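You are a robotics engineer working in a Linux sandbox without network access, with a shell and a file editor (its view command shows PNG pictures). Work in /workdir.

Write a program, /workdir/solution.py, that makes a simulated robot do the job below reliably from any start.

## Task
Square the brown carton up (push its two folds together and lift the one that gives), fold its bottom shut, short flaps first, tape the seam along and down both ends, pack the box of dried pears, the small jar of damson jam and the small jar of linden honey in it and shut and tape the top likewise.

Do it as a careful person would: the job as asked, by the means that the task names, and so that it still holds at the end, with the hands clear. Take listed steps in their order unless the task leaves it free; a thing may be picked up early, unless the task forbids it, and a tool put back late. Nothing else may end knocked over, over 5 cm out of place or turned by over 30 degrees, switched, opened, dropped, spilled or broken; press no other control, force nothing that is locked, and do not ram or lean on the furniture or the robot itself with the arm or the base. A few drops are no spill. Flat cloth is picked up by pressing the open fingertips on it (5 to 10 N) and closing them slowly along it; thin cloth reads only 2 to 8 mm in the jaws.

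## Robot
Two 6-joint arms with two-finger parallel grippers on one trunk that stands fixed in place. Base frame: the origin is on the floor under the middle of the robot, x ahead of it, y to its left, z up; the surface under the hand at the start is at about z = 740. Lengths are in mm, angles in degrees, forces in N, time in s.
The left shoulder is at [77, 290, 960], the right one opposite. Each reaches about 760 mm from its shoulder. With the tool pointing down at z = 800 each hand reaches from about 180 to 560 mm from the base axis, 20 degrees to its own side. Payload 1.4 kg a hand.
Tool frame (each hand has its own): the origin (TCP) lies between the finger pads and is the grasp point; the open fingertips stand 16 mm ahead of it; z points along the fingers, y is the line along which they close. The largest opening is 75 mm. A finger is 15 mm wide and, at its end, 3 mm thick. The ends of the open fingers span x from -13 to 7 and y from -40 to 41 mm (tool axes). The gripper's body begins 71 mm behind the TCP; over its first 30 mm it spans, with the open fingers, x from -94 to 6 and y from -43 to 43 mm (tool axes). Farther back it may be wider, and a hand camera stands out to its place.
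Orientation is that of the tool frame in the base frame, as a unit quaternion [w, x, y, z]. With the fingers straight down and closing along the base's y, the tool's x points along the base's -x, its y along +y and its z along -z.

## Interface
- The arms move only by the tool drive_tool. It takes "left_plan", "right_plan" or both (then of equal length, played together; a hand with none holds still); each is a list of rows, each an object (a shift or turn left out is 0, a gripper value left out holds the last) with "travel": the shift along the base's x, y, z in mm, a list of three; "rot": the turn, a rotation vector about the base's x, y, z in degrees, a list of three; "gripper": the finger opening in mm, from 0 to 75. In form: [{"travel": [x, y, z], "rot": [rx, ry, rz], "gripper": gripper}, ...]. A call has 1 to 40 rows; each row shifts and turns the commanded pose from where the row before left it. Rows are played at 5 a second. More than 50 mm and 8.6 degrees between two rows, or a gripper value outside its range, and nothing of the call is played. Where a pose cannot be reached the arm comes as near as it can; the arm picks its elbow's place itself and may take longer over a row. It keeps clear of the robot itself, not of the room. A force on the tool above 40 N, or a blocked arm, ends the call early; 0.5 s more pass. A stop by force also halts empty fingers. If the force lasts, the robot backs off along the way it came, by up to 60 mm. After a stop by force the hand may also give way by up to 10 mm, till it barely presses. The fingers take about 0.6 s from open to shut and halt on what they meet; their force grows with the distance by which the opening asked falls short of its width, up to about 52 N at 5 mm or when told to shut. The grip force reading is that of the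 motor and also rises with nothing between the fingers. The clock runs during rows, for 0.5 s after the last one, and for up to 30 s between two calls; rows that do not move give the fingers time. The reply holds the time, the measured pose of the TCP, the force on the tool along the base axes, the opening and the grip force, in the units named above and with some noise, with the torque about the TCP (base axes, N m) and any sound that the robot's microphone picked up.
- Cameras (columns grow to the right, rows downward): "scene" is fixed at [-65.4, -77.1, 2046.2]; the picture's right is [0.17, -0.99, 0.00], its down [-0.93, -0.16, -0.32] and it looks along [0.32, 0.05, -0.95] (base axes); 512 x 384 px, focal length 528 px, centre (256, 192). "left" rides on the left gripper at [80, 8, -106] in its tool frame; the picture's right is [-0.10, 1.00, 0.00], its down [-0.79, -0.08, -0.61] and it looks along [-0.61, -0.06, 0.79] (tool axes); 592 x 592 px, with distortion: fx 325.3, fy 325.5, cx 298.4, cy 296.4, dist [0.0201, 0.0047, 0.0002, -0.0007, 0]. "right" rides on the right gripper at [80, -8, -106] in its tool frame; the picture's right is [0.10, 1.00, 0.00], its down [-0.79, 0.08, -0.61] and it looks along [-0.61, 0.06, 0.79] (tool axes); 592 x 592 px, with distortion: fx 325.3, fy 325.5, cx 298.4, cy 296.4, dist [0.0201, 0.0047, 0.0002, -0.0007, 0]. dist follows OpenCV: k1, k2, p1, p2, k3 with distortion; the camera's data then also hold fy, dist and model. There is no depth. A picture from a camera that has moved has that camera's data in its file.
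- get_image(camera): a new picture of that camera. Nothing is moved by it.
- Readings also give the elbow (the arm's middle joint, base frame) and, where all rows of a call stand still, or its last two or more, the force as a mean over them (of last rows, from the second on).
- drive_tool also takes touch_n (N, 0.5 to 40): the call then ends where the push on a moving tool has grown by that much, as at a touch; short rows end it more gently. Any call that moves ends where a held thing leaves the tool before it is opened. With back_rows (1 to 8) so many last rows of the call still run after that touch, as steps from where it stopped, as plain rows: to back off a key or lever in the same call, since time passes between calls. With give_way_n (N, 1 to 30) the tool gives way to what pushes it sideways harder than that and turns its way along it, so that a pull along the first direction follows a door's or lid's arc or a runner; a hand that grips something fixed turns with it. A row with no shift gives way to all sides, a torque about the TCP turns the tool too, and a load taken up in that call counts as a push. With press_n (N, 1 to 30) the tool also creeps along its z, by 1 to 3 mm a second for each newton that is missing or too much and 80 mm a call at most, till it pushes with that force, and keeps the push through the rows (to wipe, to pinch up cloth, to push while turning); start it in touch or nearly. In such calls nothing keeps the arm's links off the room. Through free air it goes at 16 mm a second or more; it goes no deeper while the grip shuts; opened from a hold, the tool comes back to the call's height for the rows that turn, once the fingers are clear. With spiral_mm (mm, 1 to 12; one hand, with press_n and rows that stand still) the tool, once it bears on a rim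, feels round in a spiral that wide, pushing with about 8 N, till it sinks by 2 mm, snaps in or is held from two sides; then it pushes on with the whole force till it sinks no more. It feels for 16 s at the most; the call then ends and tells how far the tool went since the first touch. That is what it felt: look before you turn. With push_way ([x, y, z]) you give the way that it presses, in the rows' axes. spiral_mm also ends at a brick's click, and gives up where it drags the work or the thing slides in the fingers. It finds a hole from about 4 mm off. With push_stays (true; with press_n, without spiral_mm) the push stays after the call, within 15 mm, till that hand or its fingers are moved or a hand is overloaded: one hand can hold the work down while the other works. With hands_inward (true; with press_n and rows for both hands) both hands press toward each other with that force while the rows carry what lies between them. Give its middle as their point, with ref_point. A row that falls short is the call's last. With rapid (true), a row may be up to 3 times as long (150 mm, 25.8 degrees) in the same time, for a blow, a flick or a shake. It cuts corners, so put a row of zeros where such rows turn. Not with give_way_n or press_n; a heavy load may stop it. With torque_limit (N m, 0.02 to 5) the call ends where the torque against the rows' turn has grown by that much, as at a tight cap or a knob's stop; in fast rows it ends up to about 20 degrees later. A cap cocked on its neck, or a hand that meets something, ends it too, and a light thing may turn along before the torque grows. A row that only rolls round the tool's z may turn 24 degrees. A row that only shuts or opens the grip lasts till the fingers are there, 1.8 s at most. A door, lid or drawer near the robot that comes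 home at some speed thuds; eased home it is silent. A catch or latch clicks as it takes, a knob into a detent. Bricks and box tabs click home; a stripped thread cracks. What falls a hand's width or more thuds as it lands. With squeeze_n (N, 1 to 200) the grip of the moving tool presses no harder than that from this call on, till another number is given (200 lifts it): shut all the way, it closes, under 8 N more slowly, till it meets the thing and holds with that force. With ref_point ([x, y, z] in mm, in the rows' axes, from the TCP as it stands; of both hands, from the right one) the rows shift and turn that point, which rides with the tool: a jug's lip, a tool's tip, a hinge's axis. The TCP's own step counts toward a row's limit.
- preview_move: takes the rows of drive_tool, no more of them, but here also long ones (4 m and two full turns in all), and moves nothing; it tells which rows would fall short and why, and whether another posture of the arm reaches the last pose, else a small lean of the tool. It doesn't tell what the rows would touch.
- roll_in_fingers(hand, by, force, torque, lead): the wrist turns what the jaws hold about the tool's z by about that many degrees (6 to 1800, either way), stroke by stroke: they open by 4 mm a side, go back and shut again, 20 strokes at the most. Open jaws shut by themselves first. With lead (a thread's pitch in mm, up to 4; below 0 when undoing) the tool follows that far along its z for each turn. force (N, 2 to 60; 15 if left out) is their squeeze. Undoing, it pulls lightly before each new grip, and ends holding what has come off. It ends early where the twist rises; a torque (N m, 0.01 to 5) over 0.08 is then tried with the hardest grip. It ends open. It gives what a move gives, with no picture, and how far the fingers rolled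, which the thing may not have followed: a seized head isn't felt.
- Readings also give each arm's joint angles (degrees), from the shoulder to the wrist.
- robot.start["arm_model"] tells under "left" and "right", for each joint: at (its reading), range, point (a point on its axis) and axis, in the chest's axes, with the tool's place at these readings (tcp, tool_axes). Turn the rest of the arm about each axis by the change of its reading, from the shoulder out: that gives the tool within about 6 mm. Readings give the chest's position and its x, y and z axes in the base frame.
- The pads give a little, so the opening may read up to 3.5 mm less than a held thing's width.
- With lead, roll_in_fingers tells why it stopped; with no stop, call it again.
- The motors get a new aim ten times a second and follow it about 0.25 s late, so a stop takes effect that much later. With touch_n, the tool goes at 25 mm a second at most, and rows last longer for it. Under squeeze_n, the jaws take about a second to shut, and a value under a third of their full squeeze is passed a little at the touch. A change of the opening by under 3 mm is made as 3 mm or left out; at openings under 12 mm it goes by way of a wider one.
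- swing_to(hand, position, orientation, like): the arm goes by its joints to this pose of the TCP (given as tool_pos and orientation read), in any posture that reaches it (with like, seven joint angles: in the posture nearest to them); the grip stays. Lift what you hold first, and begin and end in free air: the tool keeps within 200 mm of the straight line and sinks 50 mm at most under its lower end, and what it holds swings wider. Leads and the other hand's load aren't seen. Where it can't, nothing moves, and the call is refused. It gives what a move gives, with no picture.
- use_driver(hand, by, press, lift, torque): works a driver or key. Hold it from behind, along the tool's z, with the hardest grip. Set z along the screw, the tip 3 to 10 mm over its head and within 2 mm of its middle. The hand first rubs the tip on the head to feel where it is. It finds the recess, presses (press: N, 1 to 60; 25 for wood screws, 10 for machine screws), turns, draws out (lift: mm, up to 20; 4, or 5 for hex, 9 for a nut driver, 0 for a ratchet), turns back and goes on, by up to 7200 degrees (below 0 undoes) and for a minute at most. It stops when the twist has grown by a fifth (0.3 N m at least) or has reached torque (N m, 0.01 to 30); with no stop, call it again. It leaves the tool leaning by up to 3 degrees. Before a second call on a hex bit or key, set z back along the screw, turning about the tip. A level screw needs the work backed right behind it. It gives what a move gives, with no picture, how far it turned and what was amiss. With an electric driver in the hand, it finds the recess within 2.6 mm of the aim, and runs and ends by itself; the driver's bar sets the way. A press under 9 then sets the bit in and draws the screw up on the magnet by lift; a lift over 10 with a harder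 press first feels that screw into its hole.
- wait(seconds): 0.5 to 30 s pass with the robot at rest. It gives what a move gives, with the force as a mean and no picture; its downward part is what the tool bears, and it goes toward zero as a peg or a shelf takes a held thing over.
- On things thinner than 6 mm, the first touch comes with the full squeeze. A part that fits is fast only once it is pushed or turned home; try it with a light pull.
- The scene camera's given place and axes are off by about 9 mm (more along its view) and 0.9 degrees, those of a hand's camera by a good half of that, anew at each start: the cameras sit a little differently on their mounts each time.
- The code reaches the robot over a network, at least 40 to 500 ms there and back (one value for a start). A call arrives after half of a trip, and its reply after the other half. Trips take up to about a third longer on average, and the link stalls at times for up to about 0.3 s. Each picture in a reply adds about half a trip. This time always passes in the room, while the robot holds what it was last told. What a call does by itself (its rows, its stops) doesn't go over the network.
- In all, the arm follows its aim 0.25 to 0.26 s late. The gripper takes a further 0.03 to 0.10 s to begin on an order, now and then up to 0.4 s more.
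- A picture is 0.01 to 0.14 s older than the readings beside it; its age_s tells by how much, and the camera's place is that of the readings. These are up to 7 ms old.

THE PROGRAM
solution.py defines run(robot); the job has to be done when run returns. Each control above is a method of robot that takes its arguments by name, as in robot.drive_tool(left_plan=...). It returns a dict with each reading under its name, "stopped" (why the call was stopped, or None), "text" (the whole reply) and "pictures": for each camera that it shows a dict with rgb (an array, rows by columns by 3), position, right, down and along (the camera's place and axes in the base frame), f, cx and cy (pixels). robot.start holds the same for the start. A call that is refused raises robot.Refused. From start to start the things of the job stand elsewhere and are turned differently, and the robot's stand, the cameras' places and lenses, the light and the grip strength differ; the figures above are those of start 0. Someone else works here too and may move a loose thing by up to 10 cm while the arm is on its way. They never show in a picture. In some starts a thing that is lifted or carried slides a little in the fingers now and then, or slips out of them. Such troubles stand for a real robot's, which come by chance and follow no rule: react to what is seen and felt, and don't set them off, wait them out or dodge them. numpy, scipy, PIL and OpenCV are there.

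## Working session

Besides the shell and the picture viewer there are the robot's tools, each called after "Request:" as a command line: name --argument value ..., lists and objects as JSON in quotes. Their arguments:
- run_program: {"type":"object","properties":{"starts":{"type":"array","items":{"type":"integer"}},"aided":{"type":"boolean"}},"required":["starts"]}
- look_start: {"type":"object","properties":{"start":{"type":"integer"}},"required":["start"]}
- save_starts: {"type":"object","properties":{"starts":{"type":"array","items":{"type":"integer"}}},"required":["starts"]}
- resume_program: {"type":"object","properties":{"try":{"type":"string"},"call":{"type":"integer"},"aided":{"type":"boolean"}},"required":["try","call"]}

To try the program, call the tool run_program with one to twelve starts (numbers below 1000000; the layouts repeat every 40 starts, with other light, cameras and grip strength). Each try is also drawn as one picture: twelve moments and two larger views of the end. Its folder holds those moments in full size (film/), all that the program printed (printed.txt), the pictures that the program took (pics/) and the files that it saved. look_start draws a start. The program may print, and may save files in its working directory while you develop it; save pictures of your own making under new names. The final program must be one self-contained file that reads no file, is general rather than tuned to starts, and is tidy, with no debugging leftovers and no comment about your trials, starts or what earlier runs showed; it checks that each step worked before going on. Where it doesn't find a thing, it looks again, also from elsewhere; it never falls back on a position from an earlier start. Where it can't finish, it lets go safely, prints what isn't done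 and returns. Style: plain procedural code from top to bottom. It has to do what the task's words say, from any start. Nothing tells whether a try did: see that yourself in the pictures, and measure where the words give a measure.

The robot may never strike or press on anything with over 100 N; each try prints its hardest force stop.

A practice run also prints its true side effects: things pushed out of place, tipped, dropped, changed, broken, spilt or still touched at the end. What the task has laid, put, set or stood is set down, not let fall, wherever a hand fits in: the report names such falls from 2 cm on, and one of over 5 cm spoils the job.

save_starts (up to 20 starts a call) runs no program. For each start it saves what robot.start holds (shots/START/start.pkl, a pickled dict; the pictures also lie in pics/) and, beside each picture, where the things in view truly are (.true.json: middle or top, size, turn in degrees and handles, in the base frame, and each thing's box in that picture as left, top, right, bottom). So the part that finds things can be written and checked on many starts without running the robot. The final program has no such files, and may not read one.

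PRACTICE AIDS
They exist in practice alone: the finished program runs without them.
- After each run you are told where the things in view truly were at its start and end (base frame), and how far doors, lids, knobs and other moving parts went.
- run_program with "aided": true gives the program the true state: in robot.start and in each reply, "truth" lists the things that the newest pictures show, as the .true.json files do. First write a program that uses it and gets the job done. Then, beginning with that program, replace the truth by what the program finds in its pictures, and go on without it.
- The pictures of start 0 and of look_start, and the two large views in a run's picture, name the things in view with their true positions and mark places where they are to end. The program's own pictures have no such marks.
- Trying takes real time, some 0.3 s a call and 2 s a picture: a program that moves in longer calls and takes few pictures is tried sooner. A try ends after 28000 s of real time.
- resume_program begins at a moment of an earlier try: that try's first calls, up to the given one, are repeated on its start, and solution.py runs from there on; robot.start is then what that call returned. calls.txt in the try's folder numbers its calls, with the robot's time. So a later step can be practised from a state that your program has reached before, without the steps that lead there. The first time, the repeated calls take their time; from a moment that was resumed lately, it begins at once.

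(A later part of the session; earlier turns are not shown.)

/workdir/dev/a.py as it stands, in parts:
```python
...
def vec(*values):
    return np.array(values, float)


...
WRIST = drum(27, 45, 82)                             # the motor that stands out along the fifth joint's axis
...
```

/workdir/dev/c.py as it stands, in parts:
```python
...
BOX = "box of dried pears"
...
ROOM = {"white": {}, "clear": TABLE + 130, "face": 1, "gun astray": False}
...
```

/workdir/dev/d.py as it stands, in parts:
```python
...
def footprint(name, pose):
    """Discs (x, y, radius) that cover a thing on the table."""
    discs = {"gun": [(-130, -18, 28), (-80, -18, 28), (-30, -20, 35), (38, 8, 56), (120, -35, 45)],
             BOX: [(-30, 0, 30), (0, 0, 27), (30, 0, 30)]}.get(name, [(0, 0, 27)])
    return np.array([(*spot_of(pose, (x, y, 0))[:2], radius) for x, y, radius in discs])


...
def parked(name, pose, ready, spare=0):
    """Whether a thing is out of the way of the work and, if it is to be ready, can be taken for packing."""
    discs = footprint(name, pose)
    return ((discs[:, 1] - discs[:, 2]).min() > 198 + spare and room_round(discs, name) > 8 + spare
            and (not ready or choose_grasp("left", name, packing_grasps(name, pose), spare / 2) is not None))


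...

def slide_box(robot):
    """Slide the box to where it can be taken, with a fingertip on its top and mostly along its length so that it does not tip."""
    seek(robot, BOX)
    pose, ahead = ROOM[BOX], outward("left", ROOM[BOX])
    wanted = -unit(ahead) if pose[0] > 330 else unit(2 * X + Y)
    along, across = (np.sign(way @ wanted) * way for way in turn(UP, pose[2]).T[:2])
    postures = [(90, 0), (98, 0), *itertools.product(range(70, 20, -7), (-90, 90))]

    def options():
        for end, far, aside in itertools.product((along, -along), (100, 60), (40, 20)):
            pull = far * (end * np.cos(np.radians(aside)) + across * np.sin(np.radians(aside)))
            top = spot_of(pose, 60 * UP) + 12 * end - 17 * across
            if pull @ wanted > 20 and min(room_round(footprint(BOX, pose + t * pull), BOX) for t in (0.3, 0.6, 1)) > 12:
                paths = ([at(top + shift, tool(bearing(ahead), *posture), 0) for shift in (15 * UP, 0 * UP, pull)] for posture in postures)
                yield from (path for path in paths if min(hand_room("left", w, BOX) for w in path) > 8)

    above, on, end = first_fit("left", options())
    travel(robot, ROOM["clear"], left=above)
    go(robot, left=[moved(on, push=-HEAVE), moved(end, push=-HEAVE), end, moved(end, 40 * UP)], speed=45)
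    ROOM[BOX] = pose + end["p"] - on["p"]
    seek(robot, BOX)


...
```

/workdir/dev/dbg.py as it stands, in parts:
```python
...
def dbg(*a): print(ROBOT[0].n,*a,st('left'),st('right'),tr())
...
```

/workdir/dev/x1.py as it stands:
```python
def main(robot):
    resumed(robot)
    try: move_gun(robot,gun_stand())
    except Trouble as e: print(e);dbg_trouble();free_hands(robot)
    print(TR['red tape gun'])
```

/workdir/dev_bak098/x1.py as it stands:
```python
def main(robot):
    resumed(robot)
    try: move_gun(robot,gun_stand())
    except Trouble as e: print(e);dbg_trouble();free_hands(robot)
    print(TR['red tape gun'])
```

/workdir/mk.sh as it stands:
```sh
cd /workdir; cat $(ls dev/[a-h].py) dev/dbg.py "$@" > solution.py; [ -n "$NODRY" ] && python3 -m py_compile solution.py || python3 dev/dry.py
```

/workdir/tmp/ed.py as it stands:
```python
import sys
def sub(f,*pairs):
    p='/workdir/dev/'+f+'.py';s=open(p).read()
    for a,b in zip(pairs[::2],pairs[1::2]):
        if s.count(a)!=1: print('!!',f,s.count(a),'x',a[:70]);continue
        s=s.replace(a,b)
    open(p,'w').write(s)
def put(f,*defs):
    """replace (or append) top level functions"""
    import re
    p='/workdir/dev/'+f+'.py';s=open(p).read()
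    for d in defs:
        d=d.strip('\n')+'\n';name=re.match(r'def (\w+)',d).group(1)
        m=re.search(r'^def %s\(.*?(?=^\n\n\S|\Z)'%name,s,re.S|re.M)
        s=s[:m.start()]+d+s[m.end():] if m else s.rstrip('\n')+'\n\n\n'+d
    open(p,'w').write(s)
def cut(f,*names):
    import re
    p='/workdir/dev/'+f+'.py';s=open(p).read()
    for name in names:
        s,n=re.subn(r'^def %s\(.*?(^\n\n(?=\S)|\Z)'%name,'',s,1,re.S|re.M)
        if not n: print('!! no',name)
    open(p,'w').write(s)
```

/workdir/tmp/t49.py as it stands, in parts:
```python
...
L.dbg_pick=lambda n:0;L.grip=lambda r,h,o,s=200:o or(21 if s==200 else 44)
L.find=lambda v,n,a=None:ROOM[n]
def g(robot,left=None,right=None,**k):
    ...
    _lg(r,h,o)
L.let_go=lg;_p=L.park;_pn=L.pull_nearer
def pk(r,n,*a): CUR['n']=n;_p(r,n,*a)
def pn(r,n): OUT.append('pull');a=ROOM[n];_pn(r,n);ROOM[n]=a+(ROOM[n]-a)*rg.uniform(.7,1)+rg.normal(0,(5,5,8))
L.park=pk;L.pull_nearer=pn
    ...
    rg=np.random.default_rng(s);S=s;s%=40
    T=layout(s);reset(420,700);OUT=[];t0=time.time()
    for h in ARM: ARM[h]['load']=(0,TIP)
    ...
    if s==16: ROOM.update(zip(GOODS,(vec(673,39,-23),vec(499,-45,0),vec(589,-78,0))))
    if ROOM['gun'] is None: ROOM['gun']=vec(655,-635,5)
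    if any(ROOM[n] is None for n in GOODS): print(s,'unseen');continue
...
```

```bash
cd /workdir/tmp; python3 - <<'E'
from ed import *
sub('d','''    discs = footprint(name, pose)
    return ((discs[:, 1] - discs[:, 2]).min() > 198 + spare and''','''    discs, line = footprint(name, pose), np.interp(ROOM["left"], (330, 390), (198, 232))
    return ((discs[:, 1] - discs[:, 2]).min() > line + spare and''')
s=open('t49.py').read()
s=s.replace("L.find=lambda v,n,a=None:ROOM[n]","L.find_good=lambda v,n,a=None:ROOM[n];L.find_gun=L.find_fallen_gun=lambda v,a=None:ROOM['gun']").replace('pull_nearer','slide_box').replace("def pn(r,n): OUT.append('pull');a=ROOM[n];_pn(r,n)","def pn(r,n=BOX): OUT.append('pull');a=ROOM[n];_pn(r)").replace('vec(655,-635,5)','vec(590,-500,30)')
open('t49.py','w').write(s)
E
nproc; for k in 0 1 2 3; do (timeout 560 python3 t49.py $(seq $k 4 39) > o$k.txt 2>&1 &) ; done; sleep 5; while pgrep -f t49.py >/dev/null; do sleep 3; done; cat o[0-3].txt | sort -n | grep -E '!!|@|Error|unseen'; cat o[0-3].txt | wc -l
```

```text
2
    points = np.vstack([HAND @ w["R"].T + w["p"] for w in waypoints]) - spot_of(ROOM["carton"])
    points = np.vstack([HAND @ w["R"].T + w["p"] for w in waypoints]) - spot_of(ROOM["carton"])
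    points = np.vstack([HAND @ w["R"].T + w["p"] for w in waypoints]) - spot_of(ROOM["carton"])
    points = np.vstack([HAND @ w["R"].T + w["p"] for w in waypoints]) - spot_of(ROOM["carton"])
KeyError: 'carton'
KeyError: 'carton'
KeyError: 'carton'
KeyError: 'carton'
64
```

```bash
cd /workdir/tmp; sed -i "s/T=layout(s);reset(420,700)/T=layout(s);reset(420,700);ROOM['carton']=work_pose();ROOM['gun astray']=False/" t49.py; for k in 0 1; do timeout 560 python3 t49.py $(seq $k 2 39) > o$k.txt 2>&1 & done; wait; cat o[01].txt | sort -n | grep -E '!!|@|Error|unseen'; cat o[01].txt | wc -l;  cat o[01].txt | awk '{print $NF}' | sort -n | tail -3
```

```text
13
1s
1s
3s
```

```bash
cd /workdir; NODRY=1 ./mk.sh dev/x.py dev/x1.py
```

```text
(no output)
```

Request:
resume_program --try "098_start23" --call 416 --aided true

```text
start 23: the program ran to its end; ended at 956 s after 55 calls; force stops 0; side effects: parcel back bottom is still touched; picture: runs/099_start23/film.png
truly, at the start (base frame, mm): brown carton middle [429.0, -134.0, 742.0], turned -73.0 degrees; box of dried pears middle [542.0, 149.0, 770.0], turned 78.0 degrees; brown carton inside top [387.0, -147.0, 813.0], turned -73.0 degrees; small jar of damson jam middle [457.0, 63.0, 776.0], turned 172.0 degrees; small jar of linden honey middle [452.0, 193.0, 776.0], turned -30.0 degrees; brown carton left bottom flap middle [342.0, -129.0, 748.0], turned to 0.0 degrees (shut 90.0, open 0.0); brown carton front bottom flap middle [347.0, -159.0, 742.0], turned to 0.0 degrees (shut 90.0, open 0.0); brown carton back bottom flap middle [387.0, -293.0, 751.0], turned to 0.0 degrees (shut 90.0, open 0.0); brown carton left wall middle [421.0, -105.0, 748.0], turned to 2.0 degrees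 (shut 90.0, open 0.0); brown carton back wall middle [470.0, -268.0, 751.0], turned to 178.0 degrees (shut 90.0, open 0.0); brown carton left top flap middle [500.0, -81.0, 748.0], turned to 0.0 degrees (shut 90.0, open 0.0); brown carton front top flap middle [512.0, -109.0, 742.0], turned to 0.0 degrees (shut 90.0, open 0.0); brown carton back top flap middle [552.0, -243.0, 751.0], turned to 0.0 degrees (shut 90.0, open 0.0); folded green t-shirt middle [427.0, 740.0, 771.0], turned -89.0 degrees; folded blue t-shirt middle [430.0, 744.0, 750.0], turned -91.0 degrees; red tape gun middle [556.0, -476.0, 769.0], turned -5.0 degrees
truly, at the end (base frame, mm): brown carton middle [485.0, -36.0, 861.0], turned 124.0 degrees; box of dried pears middle [403.0, 396.0, 770.0], turned 91.0 degrees; small jar of damson jam middle [293.0, 301.0, 776.0], turned -161.0 degrees; small jar of linden honey middle [299.0, 401.0, 776.0], turned 9.0 degrees; brown carton right bottom flap middle [386.0, -19.0, 908.0], turned to 89.7 degrees (shut 90.0, open 0.0); brown carton right wall middle [367.0, 12.0, 861.0], turned to 87.3 degrees (shut 90.0, open 0.0); brown carton back bottom flap middle [392.0, -90.0, 912.0], turned to 90.1 degrees (shut 90.0, open 0.0); brown carton front bottom flap middle [455.0, -56.0, 912.0], turned to 90.1 degrees (shut 90.0, open 0.0); brown carton right top flap middle [367.0, 12.0, 779.0], turned to 0.2 degrees (shut 90.0, open 0.0); brown carton front top flap middle [485.0, -36.0, 775.0], turned to 0.6 degrees (shut 90.0, open 0.0); red tape gun middle [413.0, -553.0, 769.0], turned 43.0 degrees; carton leaflet middle [743.0, -78.0, 873.0], turned -83.0 degrees
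truly, parts that move: brown carton left bottom flap turns from 90 (shut) to 0 (open) degrees: 0 at the start, -0.6 to 114.9 on the way, 89.7 at the end; brown carton front bottom flap turns from 90 (shut) to 0 (open) degrees: 0 at the start, -3.6 to 90.4 on the way, 90.1 at the end; brown carton back bottom flap turns from 90 (shut) to 0 (open) degrees: 0 at the start, -8.2 to 90.3 on the way, 90.1 at the end; brown carton left wall turns from 90 (shut) to 0 (open) degrees: 2 at the start, 2 to 135 on the way, 87.3 at the end; brown carton back wall turns from 90 (shut) to 0 (open) degrees: 178 at the start, 45 to 178 on the way, 92.7 at the end; brown carton left top flap turns from 90 (shut) to 0 (open) degrees: 0 at the start, -0.8 to 1.4 on the way, -0.7 at the end; brown carton front top flap turns from 90 (shut) to 0 (open) degrees: 0 at the start, -0.7 to 3.6 on the way, 0.6 at the end; brown carton back top flap turns from 90 (shut) to 0 (open) degrees: 0 at the start, -0.7 to 2.5 on the way, 0.2 at the end
```

```bash
cd /workdir; cut -c1-160 runs/099_start23/out.txt; cat > fin.sh <<'E'
# the clean program: dev/[a-h].py without the debugging lines
cd /workdir; cat dev/[a-h].py | grep -vE '^\s*dbg(_[a-z]+)?\(' > ${1:-solution.py}; python3 -m py_compile ${1:-solution.py}; grep -n "dbg\|gunerr" ${1:-solution.py}; wc ${1:-solution.py}
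E
chmod +x fin.sh; ./fin.sh tmp/final.py; python3 -m pyflakes tmp/final.py 2>&1 | head; M=m1 ./mk.sh dev/x.py | grep -E "Trouble|DONE|dry|FAILED|line"; rm -rf dev_bak098; cp -r dev dev_bak100
```

```text
resumed 098_start23/mark_m4.416.pkl
432 fallen [14210, 6465, 6294, 3379, 3902] ('0.90', 27597, array([ 659.5, -438.3,  110.7]), array([0., 0., 1.])) [[665.0, -438.0, 769.0], 111.0, 0]
452 fallen [31290, 11606, 7358, 1793, 5082] ('0.87', 76078, array([ 502.5, -460.2,  134.5]), array([0., 0., 1.])) [[504.0, -459.0, 769.0], 134.0, 0]
459 pick gun [ 497. -459.  134.] err [-6.8 -0.4]
{'name': 'red tape gun', 'centre': [413.0, -553.0, 769.0], 'size': [307.0, 125.0, 58.0], 'yaw': 43.0, 'tilt': 0, 'foot_top_z': [740.0, 798.0], 'handles': [[357.
END call 471 t=955 cpu=13
 1929 13481 97362 tmp/final.py
python3.13: No module named pyflakes
ALL DONE
dry left [-18. -20.  40. -72.  15. -87.] [ 50.  58. 151.  82. 112. 106.] t=1060
dry right [-51. -23.  44. -68.   5. -95.] [ 77.  55. 147.  83. 142.  96.] t=1060
```

Request:
run_program --starts '[27,28,29,30,31,32,33,34,35,37,38,39]' --aided true

```text
start 27: the program ran to its end; ended at 1698 s after 786 calls; force stops 0; side effects: none; picture: runs/100_start27/film.png
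truly, at the start (base frame, mm): box of dried pears middle [357.0, 284.0, 770.0], turned 158.0 degrees; brown carton inside top [466.0, -112.0, 813.0], turned 172.0 degrees; small jar of damson jam middle [482.0, 98.0, 776.0], turned -28.0 degrees; small jar of linden honey middle [324.0, 196.0, 776.0], turned -164.0 degrees; brown carton back wall middle [321.0, -137.0, 751.0], turned to 178.0 degrees (shut 90.0, open 0.0); brown carton back bottom flap middle [333.0, -51.0, 751.0], turned to 0.0 degrees (shut 90.0, open 0.0); brown carton back top flap middle [309.0, -222.0, 751.0], turned to 0.0 degrees (shut 90.0, open 0.0); brown carton front bottom flap middle [472.0, -71.0, 742.0], turned to 0.0 degrees (shut 90.0, open 0.0); brown carton left wall middle [490.0, -161.0, 748.0], turned to 2.0 degrees (shut 90.0, open 0.0); brown carton front top flap middle [448.0, -242.0, 742.0], turned to 0.0 degrees (shut 90.0, open 0.0); brown carton left bottom flap middle [501.0, -79.0, 748.0], turned to 0.0 degrees (shut 90.0, open 0.0); brown carton left top flap middle [478.0, -242.0, 748.0], turned to 0.0 degrees (shut 90.0, open 0.0); folded green t-shirt middle [377.0, 740.0, 771.0], turned -89.0 degrees; folded blue t-shirt middle [380.0, 745.0, 750.0], turned -91.0 degrees; red tape gun middle [409.0, -476.0, 769.0], turned 10.0 degrees
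truly, at the end (base frame, mm): brown carton middle [478.0, -26.0, 792.0], turned -55.0 degrees; red tape gun middle [408.0, -474.0, 769.0], turned 10.0 degrees; brown carton back top flap middle [393.0, -93.0, 843.0], turned to 90.3 degrees (shut 90.0, open 0.0); brown carton back wall middle [364.0, -114.0, 792.0], turned to 92.7 degrees (shut 90.0, open 0.0); brown carton right top flap middle [458.0, -125.0, 839.0], turned to 90.0 degrees (shut 90.0, open 0.0); brown carton right wall middle [480.0, -153.0, 792.0], turned to 87.3 degrees (shut 90.0, open 0.0); brown carton front top flap middle [449.0, -46.0, 843.0], turned to 90.3 degrees (shut 90.0, open 0.0); brown carton back bottom flap middle [393.0, -93.0, 742.0], turned to 90.0 degrees (shut 90.0, open 0.0); brown carton left top flap middle [384.0, -15.0, 839.0], turned to 90.0 degrees (shut 90.0, open 0.0); brown carton left wall middle [362.0, 13.0, 792.0], turned to 87.3 degrees (shut 90.0, open 0.0)
truly, parts that move: brown carton back wall turns from 90 (shut) to 0 (open) degrees: 178 at the start, 45 to 178 on the way, 92.7 at the end; brown carton back bottom flap turns from 90 (shut) to 0 (open) degrees: 0 at the start, -8.4 to 90.3 on the way, 90 at the end; brown carton back top flap turns from 90 (shut) to 0 (open) degrees: 0 at the start, -1.2 to 90.3 on the way, 90.3 at the end; brown carton front bottom flap turns from 90 (shut) to 0 (open) degrees: 0 at the start, -2.8 to 90.4 on the way, 90 at the end; brown carton left wall turns from 90 (shut) to 0 (open) degrees: 2 at the start, 2 to 135 on the way, 87.3 at the end; brown carton front top flap turns from 90 (shut) to 0 (open) degrees: 0 at the start, -1.5 to 90.3 on the way, 90.3 at the end; brown carton left bottom flap turns from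 90 (shut) to 0 (open) degrees: 0 at the start, -1.2 to 116.3 on the way, 89.7 at the end; brown carton left top flap turns from 90 (shut) to 0 (open) degrees: 0 at the start, -0.3 to 106.7 on the way, 90 at the end

start 28: the program ran to its end; ended at 1954 s after 951 calls; force stops 0; side effects: none; picture: runs/100_start28/film.png
truly, at the start (base frame, mm): box of dried pears middle [579.0, 58.0, 770.0], turned -128.0 degrees; brown carton inside top [450.0, -192.0, 813.0], turned -91.0 degrees; small jar of damson jam middle [414.0, 66.0, 776.0], turned -50.0 degrees; small jar of linden honey middle [374.0, 229.0, 776.0], turned 14.0 degrees; brown carton left bottom flap middle [412.0, -161.0, 748.0], turned to 0.0 degrees (shut 90.0, open 0.0); brown carton front bottom flap middle [408.0, -192.0, 742.0], turned to 0.0 degrees (shut 90.0, open 0.0); brown carton left wall middle [494.0, -162.0, 748.0], turned to 2.0 degrees (shut 90.0, open 0.0); brown carton back bottom flap middle [406.0, -331.0, 751.0], turned to 0.0 degrees (shut 90.0, open 0.0); folded green t-shirt middle [427.0, 690.0, 771.0], turned -89.0 degrees; brown carton back wall middle [493.0, -332.0, 751.0], turned to 178.0 degrees (shut 90.0, open 0.0); brown carton left top flap middle [577.0, -163.0, 748.0], turned to 0.0 degrees (shut 90.0, open 0.0); brown carton front top flap middle [580.0, -193.0, 742.0], turned to 0.0 degrees (shut 90.0, open 0.0); folded blue t-shirt middle [430.0, 695.0, 750.0], turned -91.0 degrees; brown carton back top flap middle [579.0, -333.0, 751.0], turned to 0.0 degrees (shut 90.0, open 0.0)
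truly, at the end (base frame, mm): brown carton middle [476.0, -24.0, 792.0], turned -57.0 degrees; brown carton back top flap middle [389.0, -89.0, 843.0], turned to 90.3 degrees (shut 90.0, open 0.0); brown carton right top flap middle [453.0, -123.0, 839.0], turned to 90.0 degrees (shut 90.0, open 0.0); brown carton back wall middle [360.0, -108.0, 792.0], turned to 92.7 degrees (shut 90.0, open 0.0); brown carton right wall middle [474.0, -152.0, 792.0], turned to 87.3 degrees (shut 90.0, open 0.0); brown carton front top flap middle [446.0, -44.0, 843.0], turned to 90.3 degrees (shut 90.0, open 0.0); brown carton back bottom flap middle [389.0, -89.0, 742.0], turned to 90.0 degrees (shut 90.0, open 0.0); brown carton left top flap middle [383.0, -10.0, 839.0], turned to 90.0 degrees (shut 90.0, open 0.0); brown carton left wall middle [362.0, 19.0, 792.0], turned to 87.3 degrees (shut 90.0, open 0.0); red tape gun middle [559.0, -504.0, 769.0], turned 1.0 degrees; folded green t-shirt middle [427.0, 690.0, 771.0], turned -89.0 degrees; folded blue t-shirt middle [430.0, 695.0, 750.0], turned -91.0 degrees
truly, parts that move: brown carton left bottom flap turns from 90 (shut) to 0 (open) degrees: 0 at the start, -0.6 to 118.7 on the way, 89.7 at the end; brown carton front bottom flap turns from 90 (shut) to 0 (open) degrees: 0 at the start, -2.5 to 90.3 on the way, 90 at the end; brown carton left wall turns from 90 (shut) to 0 (open) degrees: 2 at the start, 2 to 135 on the way, 87.3 at the end; brown carton back bottom flap turns from 90 (shut) to 0 (open) degrees: 0 at the start, -6.7 to 90.3 on the way, 90 at the end; brown carton back wall turns from 90 (shut) to 0 (open) degrees: 178 at the start, 45 to 178 on the way, 92.7 at the end; brown carton left top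 flap turns from 90 (shut) to 0 (open) degrees: 0 at the start, -0.5 to 102 on the way, 90 at the end; brown carton front top flap turns from 90 (shut) to 0 (open) degrees: 0 at the start, -1.5 to 90.3 on the way, 90.3 at the end; brown carton back top flap turns from 90 (shut) to 0 (open) degrees: 0 at the start, -1.2 to 90.3 on the way, 90.3 at the end

start 29: the program ran to its end; ended at 700 s after 448 calls; force stops 0; side effects: none; picture: runs/100_start29/film.png
truly, at the start (base frame, mm): brown carton middle [478.0, -129.0, 742.0], turned -96.0 degrees; box of dried pears middle [472.0, 148.0, 770.0], turned -76.0 degrees; brown carton inside top [434.0, -124.0, 813.0], turned -96.0 degrees; small jar of damson jam middle [321.0, 221.0, 776.0], turned 136.0 degrees; small jar of linden honey middle [459.0, 258.0, 776.0], turned 13.0 degrees; brown carton left bottom flap middle [400.0, -91.0, 748.0], turned to 0.0 degrees (shut 90.0, open 0.0); brown carton front bottom flap middle [393.0, -120.0, 742.0], turned to 0.0 degrees (shut 90.0, open 0.0); brown carton back bottom flap middle [378.0, -259.0, 751.0], turned to 0.0 degrees (shut 90.0, open 0.0); brown carton left wall middle [482.0, -99.0, 748.0], turned to 2.0 degrees (shut 90.0, open 0.0); brown carton back wall middle [464.0, -268.0, 751.0], turned to 178.0 degrees (shut 90.0, open 0.0); brown carton left top flap middle [564.0, -107.0, 748.0], turned to 0.0 degrees (shut 90.0, open 0.0); brown carton front top flap middle [564.0, -138.0, 742.0], turned to 0.0 degrees (shut 90.0, open 0.0); brown carton back top flap middle [550.0, -277.0, 751.0], turned to 0.0 degrees (shut 90.0, open 0.0); folded green t-shirt middle [427.0, 740.0, 771.0], turned -89.0 degrees; folded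 blue t-shirt middle [430.0, 745.0, 750.0], turned -91.0 degrees; red tape gun middle [470.0, -448.0, 769.0], turned -7.0 degrees
truly, at the end (base frame, mm): box of dried pears middle [472.0, 148.0, 770.0], turned -76.0 degrees; brown carton inside top [434.0, -124.0, 813.0], turned -96.0 degrees; small jar of damson jam middle [321.0, 221.0, 776.0], turned 136.0 degrees; small jar of linden honey middle [459.0, 258.0, 776.0], turned 13.0 degrees; brown carton back bottom flap middle [378.0, -259.0, 751.0], turned to 0.0 degrees (shut 90.0, open 0.0); brown carton back wall middle [464.0, -268.0, 751.0], turned to 178.0 degrees (shut 90.0, open 0.0); red tape gun middle [470.0, -448.0, 769.0], turned -7.0 degrees; brown carton front bottom flap middle [393.0, -120.0, 742.0], turned to 0.0 degrees (shut 90.0, open 0.0); brown carton back top flap middle [550.0, -277.0, 751.0], turned to 0.0 degrees (shut 90.0, open 0.0); brown carton left bottom flap middle [400.0, -91.0, 748.0], turned to 0.0 degrees (shut 90.0, open 0.0); brown carton left wall middle [482.0, -99.0, 748.0], turned to 2.0 degrees (shut 90.0, open 0.0); brown carton front top flap middle [564.0, -138.0, 742.0], turned to 0.0 degrees (shut 90.0, open 0.0); brown carton left top flap middle [564.0, -107.0, 748.0], turned to 0.0 degrees (shut 90.0, open 0.0)
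truly, parts that move: brown carton left bottom flap turns from 90 (shut) to 0 (open) degrees: 0 at the start, 0 to 0 on the way, 0 at the end; brown carton front bottom flap turns from 90 (shut) to 0 (open) degrees: 0 at the start, 0 to 0 on the way, 0 at the end; brown carton back bottom flap turns from 90 (shut) to 0 (open) degrees: 0 at the start, 0 to 0 on the way, 0 at the end; brown carton left wall turns from 90 (shut) to 0 (open) degrees: 2 at the start, 2 to 2 on the way, 2 at the end; brown carton back wall turns from 90 (shut) to 0 (open) degrees: 178 at the start, 178 to 178 on the way, 178 at the end; brown carton left top flap turns from 90 (shut) to 0 (open) degrees: 0 at the start, 0 to 0 on the way, 0 at the end; brown carton front top flap turns from 90 (shut) to 0 (open) degrees: 0 at the start, 0 to 0 on the way, 0 at the end; brown carton back top flap turns from 90 (shut) to 0 (open) degrees: 0 at the start, 0 to 0 on the way, 0 at the end

start 30: the program ran to its end; ended at 1783 s after 801 calls; force stops 0; side effects: none; picture: runs/100_start30/film.png
truly, at the start (base frame, mm): brown carton middle [483.0, -134.0, 742.0], turned -67.0 degrees; box of dried pears middle [506.0, 229.0, 770.0], turned -172.0 degrees; brown carton inside top [442.0, -152.0, 813.0], turned -67.0 degrees; small jar of damson jam middle [462.0, 111.0, 776.0], turned -37.0 degrees; small jar of linden honey middle [349.0, 219.0, 776.0], turned 36.0 degrees; brown carton left bottom flap middle [396.0, -138.0, 748.0], turned to 0.0 degrees (shut 90.0, open 0.0); brown carton front bottom flap middle [403.0, -168.0, 742.0], turned to 0.0 degrees (shut 90.0, open 0.0); brown carton left wall middle [472.0, -107.0, 748.0], turned to 2.0 degrees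 (shut 90.0, open 0.0); brown carton back bottom flap middle [457.0, -297.0, 751.0], turned to 0.0 degrees (shut 90.0, open 0.0); brown carton left top flap middle [548.0, -75.0, 748.0], turned to 0.0 degrees (shut 90.0, open 0.0); brown carton back wall middle [537.0, -264.0, 751.0], turned to 178.0 degrees (shut 90.0, open 0.0); brown carton front top flap middle [563.0, -101.0, 742.0], turned to 0.0 degrees (shut 90.0, open 0.0); folded green t-shirt middle [427.0, 740.0, 771.0], turned -89.0 degrees; folded blue t-shirt middle [430.0, 744.0, 750.0], turned -91.0 degrees; brown carton back top flap middle [617.0, -231.0, 751.0], turned to 0.0 degrees (shut 90.0, open 0.0); red tape gun middle [515.0, -450.0, 769.0], turned 19.0 degrees
truly, at the end (base frame, mm): brown carton middle [479.0, -27.0, 792.0], turned -55.0 degrees; brown carton back top flap middle [394.0, -93.0, 843.0], turned to 90.3 degrees (shut 90.0, open 0.0); brown carton back wall middle [364.0, -114.0, 792.0], turned to 92.7 degrees (shut 90.0, open 0.0); brown carton right top flap middle [458.0, -126.0, 839.0], turned to 90.0 degrees (shut 90.0, open 0.0); brown carton right wall middle [479.0, -154.0, 792.0], turned to 87.3 degrees (shut 90.0, open 0.0); red tape gun middle [510.0, -448.0, 769.0], turned 20.0 degrees; brown carton front top flap middle [449.0, -47.0, 843.0], turned to 90.3 degrees (shut 90.0, open 0.0); brown carton back bottom flap middle [394.0, -93.0, 742.0], turned to 90.0 degrees (shut 90.0, open 0.0); brown carton left top flap middle [385.0, -15.0, 839.0], turned to 90.0 degrees (shut 90.0, open 0.0); brown carton left wall middle [363.0, 13.0, 792.0], turned to 87.3 degrees (shut 90.0, open 0.0)
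truly, parts that move: brown carton left bottom flap turns from 90 (shut) to 0 (open) degrees: 0 at the start, -0.8 to 114.8 on the way, 89.7 at the end; brown carton front bottom flap turns from 90 (shut) to 0 (open) degrees: 0 at the start, -3 to 90.3 on the way, 90 at the end; brown carton left wall turns from 90 (shut) to 0 (open) degrees: 2 at the start, 2 to 135 on the way, 87.3 at the end; brown carton back bottom flap turns from 90 (shut) to 0 (open) degrees: 0 at the start, -5.8 to 90.3 on the way, 90 at the end; brown carton left top flap turns from 90 (shut) to 0 (open) degrees: 0 at the start, -0.4 to 105.8 on the way, 90 at the end; brown carton back wall turns from 90 (shut) to 0 (open) degrees: 178 at the start, 45 to 178 on the way, 92.7 at the end; brown carton front top flap turns from 90 (shut) to 0 (open) degrees: 0 at the start, -1.9 to 90.3 on the way, 90.3 at the end; brown carton back top flap turns from 90 (shut) to 0 (open) degrees: 0 at the start, -0.4 to 90.3 on the way, 90.3 at the end

start 31: the program ran to its end; ended at 1892 s after 830 calls; force stops 0; side effects: none; picture: runs/100_start31/film.png
truly, at the start (base frame, mm): brown carton middle [318.0, -206.0, 742.0], turned -26.0 degrees; box of dried pears middle [621.0, 5.0, 770.0], turned -87.0 degrees; brown carton inside top [299.0, -246.0, 813.0], turned -26.0 degrees; small jar of damson jam middle [381.0, 144.0, 776.0], turned -168.0 degrees; small jar of linden honey middle [448.0, -17.0, 776.0], turned -40.0 degrees; brown carton left bottom flap middle [255.0, -267.0, 748.0], turned to 0.0 degrees (shut 90.0, open 0.0); brown carton front bottom flap middle [281.0, -284.0, 742.0], turned to 0.0 degrees (shut 90.0, open 0.0); brown carton left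 wall middle [291.0, -193.0, 748.0], turned to 2.0 degrees (shut 90.0, open 0.0); brown carton back bottom flap middle [407.0, -344.0, 751.0], turned to 0.0 degrees (shut 90.0, open 0.0); brown carton back wall middle [444.0, -267.0, 751.0], turned to 178.0 degrees (shut 90.0, open 0.0); brown carton left top flap middle [326.0, -119.0, 748.0], turned to 0.0 degrees (shut 90.0, open 0.0); brown carton front top flap middle [355.0, -128.0, 742.0], turned to 0.0 degrees (shut 90.0, open 0.0); brown carton back top flap middle [481.0, -189.0, 751.0], turned to 0.0 degrees (shut 90.0, open 0.0); folded green t-shirt middle [377.0, 690.0, 771.0], turned -89.0 degrees; folded blue t-shirt middle [380.0, 695.0, 750.0], turned -91.0 degrees; red tape gun middle [505.0, -563.0, 769.0], turned 10.0 degrees
truly, at the end (base frame, mm): brown carton middle [474.0, -27.0, 792.0], turned -56.0 degrees; brown carton back top flap middle [388.0, -93.0, 843.0], turned to 90.3 degrees (shut 90.0, open 0.0); brown carton right top flap middle [453.0, -126.0, 839.0], turned to 90.0 degrees (shut 90.0, open 0.0); brown carton back wall middle [359.0, -113.0, 792.0], turned to 92.6 degrees (shut 90.0, open 0.0); brown carton right wall middle [474.0, -154.0, 792.0], turned to 87.4 degrees (shut 90.0, open 0.0); brown carton front top flap middle [444.0, -47.0, 843.0], turned to 90.3 degrees (shut 90.0, open 0.0); brown carton back bottom flap middle [388.0, -93.0, 742.0], turned to 90.0 degrees (shut 90.0, open 0.0); brown carton left top flap middle [380.0, -15.0, 839.0], turned to 90.0 degrees (shut 90.0, open 0.0); brown carton left wall middle [359.0, 14.0, 792.0], turned to 87.4 degrees (shut 90.0, open 0.0); red tape gun middle [502.0, -564.0, 769.0], turned 12.0 degrees
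truly, parts that move: brown carton left bottom flap turns from 90 (shut) to 0 (open) degrees: 0 at the start, -1.1 to 115.6 on the way, 89.7 at the end; brown carton front bottom flap turns from 90 (shut) to 0 (open) degrees: 0 at the start, -3.4 to 90.3 on the way, 90 at the end; brown carton left wall turns from 90 (shut) to 0 (open) degrees: 2 at the start, 2 to 135 on the way, 87.4 at the end; brown carton back bottom flap turns from 90 (shut) to 0 (open) degrees: 0 at the start, -8.3 to 90.3 on the way, 90 at the end; brown carton back wall turns from 90 (shut) to 0 (open) degrees: 178 at the start, 45 to 178 on the way, 92.6 at the end; brown carton left top flap turns from 90 (shut) to 0 (open) degrees: 0 at the start, -0.4 to 106.3 on the way, 90 at the end; brown carton front top flap turns from 90 (shut) to 0 (open) degrees: 0 at the start, -2.8 to 90.3 on the way, 90.3 at the end; brown carton back top flap turns from 90 (shut) to 0 (open) degrees: 0 at the start, -0.9 to 90.4 on the way, 90.3 at the end

start 32: the program ran to its end; ended at 1799 s after 884 calls; force stops 0; side effects: none; picture: runs/100_start32/film.png
truly, at the start (base frame, mm): brown carton middle [448.0, -226.0, 742.0], turned -74.0 degrees; box of dried pears middle [639.0, -15.0, 770.0], turned -83.0 degrees; brown carton inside top [405.0, -238.0, 813.0], turned -74.0 degrees; small jar of damson jam middle [379.0, -24.0, 776.0], turned -124.0 degrees; small jar of linden honey middle [364.0, 171.0, 776.0], turned -79.0 degrees; brown carton left bottom flap middle [360.0, -219.0, 748.0], turned to 0.0 degrees (shut 90.0, open 0.0); brown carton front bottom flap middle [364.0, -249.0, 742.0], turned to 0.0 degrees (shut 90.0, open 0.0); brown carton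 left wall middle [439.0, -197.0, 748.0], turned to 2.0 degrees (shut 90.0, open 0.0); brown carton back bottom flap middle [402.0, -384.0, 751.0], turned to 0.0 degrees (shut 90.0, open 0.0); brown carton back wall middle [485.0, -360.0, 751.0], turned to 178.0 degrees (shut 90.0, open 0.0); brown carton left top flap middle [519.0, -174.0, 748.0], turned to 0.0 degrees (shut 90.0, open 0.0); brown carton front top flap middle [531.0, -202.0, 742.0], turned to 0.0 degrees (shut 90.0, open 0.0); brown carton back top flap middle [568.0, -337.0, 751.0], turned to 0.0 degrees (shut 90.0, open 0.0); folded green t-shirt middle [477.0, 640.0, 771.0], turned -89.0 degrees; folded blue t-shirt middle [480.0, 644.0, 750.0], turned -91.0 degrees; red tape gun middle [503.0, -538.0, 769.0], turned 19.0 degrees
truly, at the end (base frame, mm): brown carton middle [477.0, -29.0, 792.0], turned -57.0 degrees; brown carton back top flap middle [390.0, -93.0, 843.0], turned to 90.2 degrees (shut 90.0, open 0.0); brown carton right top flap middle [453.0, -127.0, 839.0], turned to 90.0 degrees (shut 90.0, open 0.0); brown carton back wall middle [360.0, -112.0, 792.0], turned to 92.7 degrees (shut 90.0, open 0.0); brown carton right wall middle [474.0, -156.0, 792.0], turned to 87.3 degrees (shut 90.0, open 0.0); brown carton front top flap middle [447.0, -48.0, 843.0], turned to 90.3 degrees (shut 90.0, open 0.0); brown carton back bottom flap middle [390.0, -93.0, 742.0], turned to 90.0 degrees (shut 90.0, open 0.0); red tape gun middle [500.0, -542.0, 769.0], turned 19.0 degrees; brown carton left top flap middle [384.0, -14.0, 839.0], turned to 90.0 degrees (shut 90.0, open 0.0); brown carton left wall middle [363.0, 15.0, 792.0], turned to 87.3 degrees (shut 90.0, open 0.0); folded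 green t-shirt middle [477.0, 640.0, 771.0], turned -89.0 degrees; folded blue t-shirt middle [480.0, 644.0, 750.0], turned -91.0 degrees
truly, parts that move: brown carton left bottom flap turns from 90 (shut) to 0 (open) degrees: 0 at the start, -1.2 to 114.7 on the way, 89.7 at the end; brown carton front bottom flap turns from 90 (shut) to 0 (open) degrees: 0 at the start, -1.5 to 90.4 on the way, 90 at the end; brown carton left wall turns from 90 (shut) to 0 (open) degrees: 2 at the start, 2 to 135 on the way, 87.3 at the end; brown carton back bottom flap turns from 90 (shut) to 0 (open) degrees: 0 at the start, -7.1 to 90.3 on the way, 90 at the end; brown carton back wall turns from 90 (shut) to 0 (open) degrees: 178 at the start, 45 to 178 on the way, 92.7 at the end; brown carton left top flap turns from 90 (shut) to 0 (open) degrees: 0 at the start, -0.3 to 107.1 on the way, 90 at the end; brown carton front top flap turns from 90 (shut) to 0 (open) degrees: 0 at the start, -1.5 to 90.3 on the way, 90.3 at the end; brown carton back top flap turns from 90 (shut) to 0 (open) degrees: 0 at the start, -1.4 to 90.3 on the way, 90.2 at the end

start 33: the program ran to its end; ended at 1905 s after 823 calls; force stops 0; side effects: none; picture: runs/100_start33/film.png
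truly, at the start (base frame, mm): brown carton middle [419.0, -99.0, 742.0], turned -95.0 degrees; box of dried pears middle [577.0, 198.0, 770.0], turned 129.0 degrees; brown carton inside top [374.0, -94.0, 813.0], turned -95.0 degrees; small jar of damson jam middle [408.0, 193.0, 776.0], turned 154.0 degrees; small jar of linden honey middle [531.0, 57.0, 776.0], turned -155.0 degrees; brown carton left bottom flap middle [339.0, -61.0, 748.0], turned to 0.0 degrees (shut 90.0, open 0.0); brown carton front bottom flap middle [333.0, -90.0, 742.0], turned to 0.0 degrees (shut 90.0, open 0.0); brown carton back bottom flap middle [320.0, -230.0, 751.0], turned to 0.0 degrees (shut 90.0, open 0.0); brown carton left wall middle [421.0, -69.0, 748.0], turned to 2.0 degrees (shut 90.0, open 0.0); brown carton back wall middle [405.0, -238.0, 751.0], turned to 178.0 degrees (shut 90.0, open 0.0); brown carton left top flap middle [503.0, -76.0, 748.0], turned to 0.0 degrees (shut 90.0, open 0.0); brown carton front top flap middle [505.0, -107.0, 742.0], turned to 0.0 degrees (shut 90.0, open 0.0); brown carton back top flap middle [491.0, -246.0, 751.0], turned to 0.0 degrees (shut 90.0, open 0.0)
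truly, at the end (base frame, mm): brown carton middle [480.0, -25.0, 792.0], turned -55.0 degrees; brown carton back top flap middle [395.0, -92.0, 843.0], turned to 90.3 degrees (shut 90.0, open 0.0); brown carton back wall middle [366.0, -112.0, 792.0], turned to 92.7 degrees (shut 90.0, open 0.0); brown carton right top flap middle [460.0, -124.0, 839.0], turned to 90.0 degrees (shut 90.0, open 0.0); brown carton right wall middle [482.0, -152.0, 792.0], turned to 87.3 degrees (shut 90.0, open 0.0); brown carton front top flap middle [451.0, -45.0, 843.0], turned to 90.3 degrees (shut 90.0, open 0.0); brown carton back bottom flap middle [395.0, -92.0, 742.0], turned to 90.0 degrees (shut 90.0, open 0.0); brown carton left top flap middle [386.0, -14.0, 839.0], turned to 90.0 degrees (shut 90.0, open 0.0); brown carton left wall middle [364.0, 15.0, 792.0], turned to 87.3 degrees (shut 90.0, open 0.0); red tape gun middle [563.0, -550.0, 769.0], turned 13.0 degrees
truly, parts that move: brown carton left bottom flap turns from 90 (shut) to 0 (open) degrees: 0 at the start, -1.2 to 113.2 on the way, 89.7 at the end; brown carton front bottom flap turns from 90 (shut) to 0 (open) degrees: 0 at the start, -1.5 to 90.4 on the way, 90 at the end; brown carton back bottom flap turns from 90 (shut) to 0 (open) degrees: 0 at the start, -10 to 90.3 on the way, 90 at the end; brown carton left wall turns from 90 (shut) to 0 (open) degrees: 2 at the start, 2 to 135 on the way, 87.3 at the end; brown carton back wall turns from 90 (shut) to 0 (open) degrees: 178 at the start, 45 to 178 on the way, 92.7 at the end; brown carton left top flap turns from 90 (shut) to 0 (open) degrees: 0 at the start, -0.2 to 103.6 on the way, 90 at the end; brown carton front top flap turns from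 90 (shut) to 0 (open) degrees: 0 at the start, -1.5 to 90.3 on the way, 90.3 at the end; brown carton back top flap turns from 90 (shut) to 0 (open) degrees: 0 at the start, -1.1 to 90.3 on the way, 90.3 at the end

start 34: the program ran to its end; ended at 1804 s after 795 calls; force stops 0; side effects: none; picture: runs/100_start34/film.png
truly, at the start (base frame, mm): brown carton middle [423.0, -118.0, 742.0], turned -85.0 degrees; box of dried pears middle [530.0, 55.0, 770.0], turned -166.0 degrees; brown carton inside top [379.0, -122.0, 813.0], turned -85.0 degrees; small jar of damson jam middle [385.0, 73.0, 776.0], turned 164.0 degrees; small jar of linden honey middle [377.0, 215.0, 776.0], turned 98.0 degrees; brown carton left bottom flap middle [338.0, -95.0, 748.0], turned to 0.0 degrees (shut 90.0, open 0.0); brown carton front bottom flap middle [337.0, -125.0, 742.0], turned to 0.0 degrees (shut 90.0, open 0.0); brown carton left wall middle [420.0, -88.0, 748.0], turned to 2.0 degrees (shut 90.0, open 0.0); brown carton back bottom flap middle [349.0, -265.0, 751.0], turned to 0.0 degrees (shut 90.0, open 0.0); brown carton back wall middle [435.0, -257.0, 751.0], turned to 178.0 degrees (shut 90.0, open 0.0); brown carton left top flap middle [503.0, -81.0, 748.0], turned to 0.0 degrees (shut 90.0, open 0.0); brown carton front top flap middle [509.0, -110.0, 742.0], turned to 0.0 degrees (shut 90.0, open 0.0); brown carton back top flap middle [521.0, -250.0, 751.0], turned to 0.0 degrees (shut 90.0, open 0.0)
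truly, at the end (base frame, mm): brown carton middle [479.0, -27.0, 792.0], turned -55.0 degrees; brown carton back top flap middle [394.0, -94.0, 843.0], turned to 90.2 degrees (shut 90.0, open 0.0); brown carton back wall middle [365.0, -114.0, 792.0], turned to 92.6 degrees (shut 90.0, open 0.0); brown carton right top flap middle [458.0, -126.0, 839.0], turned to 89.9 degrees (shut 90.0, open 0.0); brown carton right wall middle [480.0, -155.0, 792.0], turned to 87.4 degrees (shut 90.0, open 0.0); brown carton front top flap middle [450.0, -48.0, 843.0], turned to 90.2 degrees (shut 90.0, open 0.0); brown carton back bottom flap middle [394.0, -94.0, 742.0], turned to 90.0 degrees (shut 90.0, open 0.0); brown carton left top flap middle [386.0, -16.0, 839.0], turned to 89.9 degrees (shut 90.0, open 0.0); brown carton left wall middle [364.0, 13.0, 792.0], turned to 87.4 degrees (shut 90.0, open 0.0); red tape gun middle [538.0, -560.0, 769.0], turned 13.0 degrees
truly, parts that move: brown carton left bottom flap turns from 90 (shut) to 0 (open) degrees: 0 at the start, -0.8 to 114 on the way, 89.7 at the end; brown carton front bottom flap turns from 90 (shut) to 0 (open) degrees: 0 at the start, -3.5 to 90.3 on the way, 90 at the end; brown carton left wall turns from 90 (shut) to 0 (open) degrees: 2 at the start, 2 to 135 on the way, 87.4 at the end; brown carton back bottom flap turns from 90 (shut) to 0 (open) degrees: 0 at the start, -7.5 to 90.3 on the way, 90 at the end; brown carton back wall turns from 90 (shut) to 0 (open) degrees: 178 at the start, 45 to 178 on the way, 92.6 at the end; brown carton left top flap turns from 90 (shut) to 0 (open) degrees: 0 at the start, -0.2 to 100.5 on the way, 89.9 at the end; brown carton front top flap turns from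 90 (shut) to 0 (open) degrees: 0 at the start, -1.7 to 90.3 on the way, 90.2 at the end; brown carton back top flap turns from 90 (shut) to 0 (open) degrees: 0 at the start, -0.9 to 90.3 on the way, 90.2 at the end

start 35: the program ran to its end; ended at 1789 s after 813 calls; force stops 0; side effects: none; picture: runs/100_start35/film.png
truly, at the start (base frame, mm): brown carton middle [383.0, -76.0, 742.0], turned -105.0 degrees; box of dried pears middle [325.0, 226.0, 770.0], turned -23.0 degrees; brown carton inside top [340.0, -65.0, 813.0], turned -105.0 degrees; small jar of damson jam middle [409.0, 133.0, 776.0], turned -141.0 degrees; small jar of linden honey middle [317.0, 139.0, 776.0], turned -180.0 degrees; brown carton left bottom flap middle [311.0, -26.0, 748.0], turned to 0.0 degrees (shut 90.0, open 0.0); brown carton front bottom flap middle [300.0, -54.0, 742.0], turned to 0.0 degrees (shut 90.0, open 0.0); brown carton back bottom flap middle [264.0, -189.0, 751.0], turned to 0.0 degrees (shut 90.0, open 0.0); brown carton left wall middle [391.0, -47.0, 748.0], turned to 2.0 degrees (shut 90.0, open 0.0); brown carton back wall middle [347.0, -211.0, 751.0], turned to 178.0 degrees (shut 90.0, open 0.0); brown carton left top flap middle [471.0, -68.0, 748.0], turned to 0.0 degrees (shut 90.0, open 0.0); brown carton front top flap middle [467.0, -98.0, 742.0], turned to 0.0 degrees (shut 90.0, open 0.0); brown carton back top flap middle [431.0, -233.0, 751.0], turned to 0.0 degrees (shut 90.0, open 0.0); red tape gun middle [449.0, -401.0, 769.0], turned 11.0 degrees
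truly, at the end (base frame, mm): brown carton middle [481.0, -20.0, 792.0], turned -55.0 degrees; red tape gun middle [443.0, -400.0, 769.0], turned 12.0 degrees; brown carton back top flap middle [396.0, -87.0, 843.0], turned to 89.6 degrees (shut 90.0, open 0.0); brown carton back wall middle [367.0, -107.0, 792.0], turned to 92.4 degrees (shut 90.0, open 0.0); brown carton right top flap middle [461.0, -118.0, 839.0], turned to 89.9 degrees (shut 90.0, open 0.0); brown carton right wall middle [483.0, -146.0, 792.0], turned to 87.6 degrees (shut 90.0, open 0.0); brown carton front top flap middle [452.0, -40.0, 843.0], turned to 90.3 degrees (shut 90.0, open 0.0); brown carton back bottom flap middle [396.0, -87.0, 742.0], turned to 90.0 degrees (shut 90.0, open 0.0); brown carton left top flap middle [387.0, -9.0, 839.0], turned to 89.9 degrees (shut 90.0, open 0.0); brown carton left wall middle [365.0, 19.0, 792.0], turned to 87.6 degrees (shut 90.0, open 0.0)
truly, parts that move: brown carton left bottom flap turns from 90 (shut) to 0 (open) degrees: 0 at the start, -1.6 to 115.8 on the way, 89.7 at the end; brown carton front bottom flap turns from 90 (shut) to 0 (open) degrees: 0 at the start, -1.8 to 90.4 on the way, 90 at the end; brown carton back bottom flap turns from 90 (shut) to 0 (open) degrees: 0 at the start, -5.5 to 90.3 on the way, 90 at the end; brown carton left wall turns from 90 (shut) to 0 (open) degrees: 2 at the start, 2 to 135 on the way, 87.6 at the end; brown carton back wall turns from 90 (shut) to 0 (open) degrees: 178 at the start, 45 to 178 on the way, 92.4 at the end; brown carton left top flap turns from 90 (shut) to 0 (open) degrees: 0 at the start, 0 to 103.8 on the way, 89.9 at the end; brown carton front top flap turns from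 90 (shut) to 0 (open) degrees: 0 at the start, -1.9 to 90.3 on the way, 90.3 at the end; brown carton back top flap turns from 90 (shut) to 0 (open) degrees: 0 at the start, -0.9 to 90.3 on the way, 89.6 at the end

start 37: the program ran to its end; ended at 1923 s after 792 calls; force stops 0; side effects: none; picture: runs/100_start37/film.png
truly, at the start (base frame, mm): brown carton middle [354.0, -113.0, 742.0], turned -74.0 degrees; box of dried pears middle [532.0, 25.0, 770.0], turned -125.0 degrees; brown carton inside top [311.0, -125.0, 813.0], turned -74.0 degrees; small jar of damson jam middle [304.0, 56.0, 776.0], turned 2.0 degrees; small jar of linden honey middle [327.0, 181.0, 776.0], turned -93.0 degrees; brown carton front bottom flap middle [271.0, -137.0, 742.0], turned to 0.0 degrees (shut 90.0, open 0.0); brown carton left bottom flap middle [267.0, -106.0, 748.0], turned to 0.0 degrees (shut 90.0, open 0.0); brown carton back bottom flap middle [310.0, -271.0, 751.0], turned to 0.0 degrees (shut 90.0, open 0.0); brown carton left wall middle [346.0, -84.0, 748.0], turned to 2.0 degrees (shut 90.0, open 0.0); brown carton back wall middle [393.0, -247.0, 751.0], turned to 178.0 degrees (shut 90.0, open 0.0); brown carton left top flap middle [425.0, -61.0, 748.0], turned to 0.0 degrees (shut 90.0, open 0.0); brown carton front top flap middle [437.0, -89.0, 742.0], turned to 0.0 degrees (shut 90.0, open 0.0); brown carton back top flap middle [476.0, -224.0, 751.0], turned to 0.0 degrees (shut 90.0, open 0.0); red tape gun middle [429.0, -468.0, 769.0], turned 14.0 degrees
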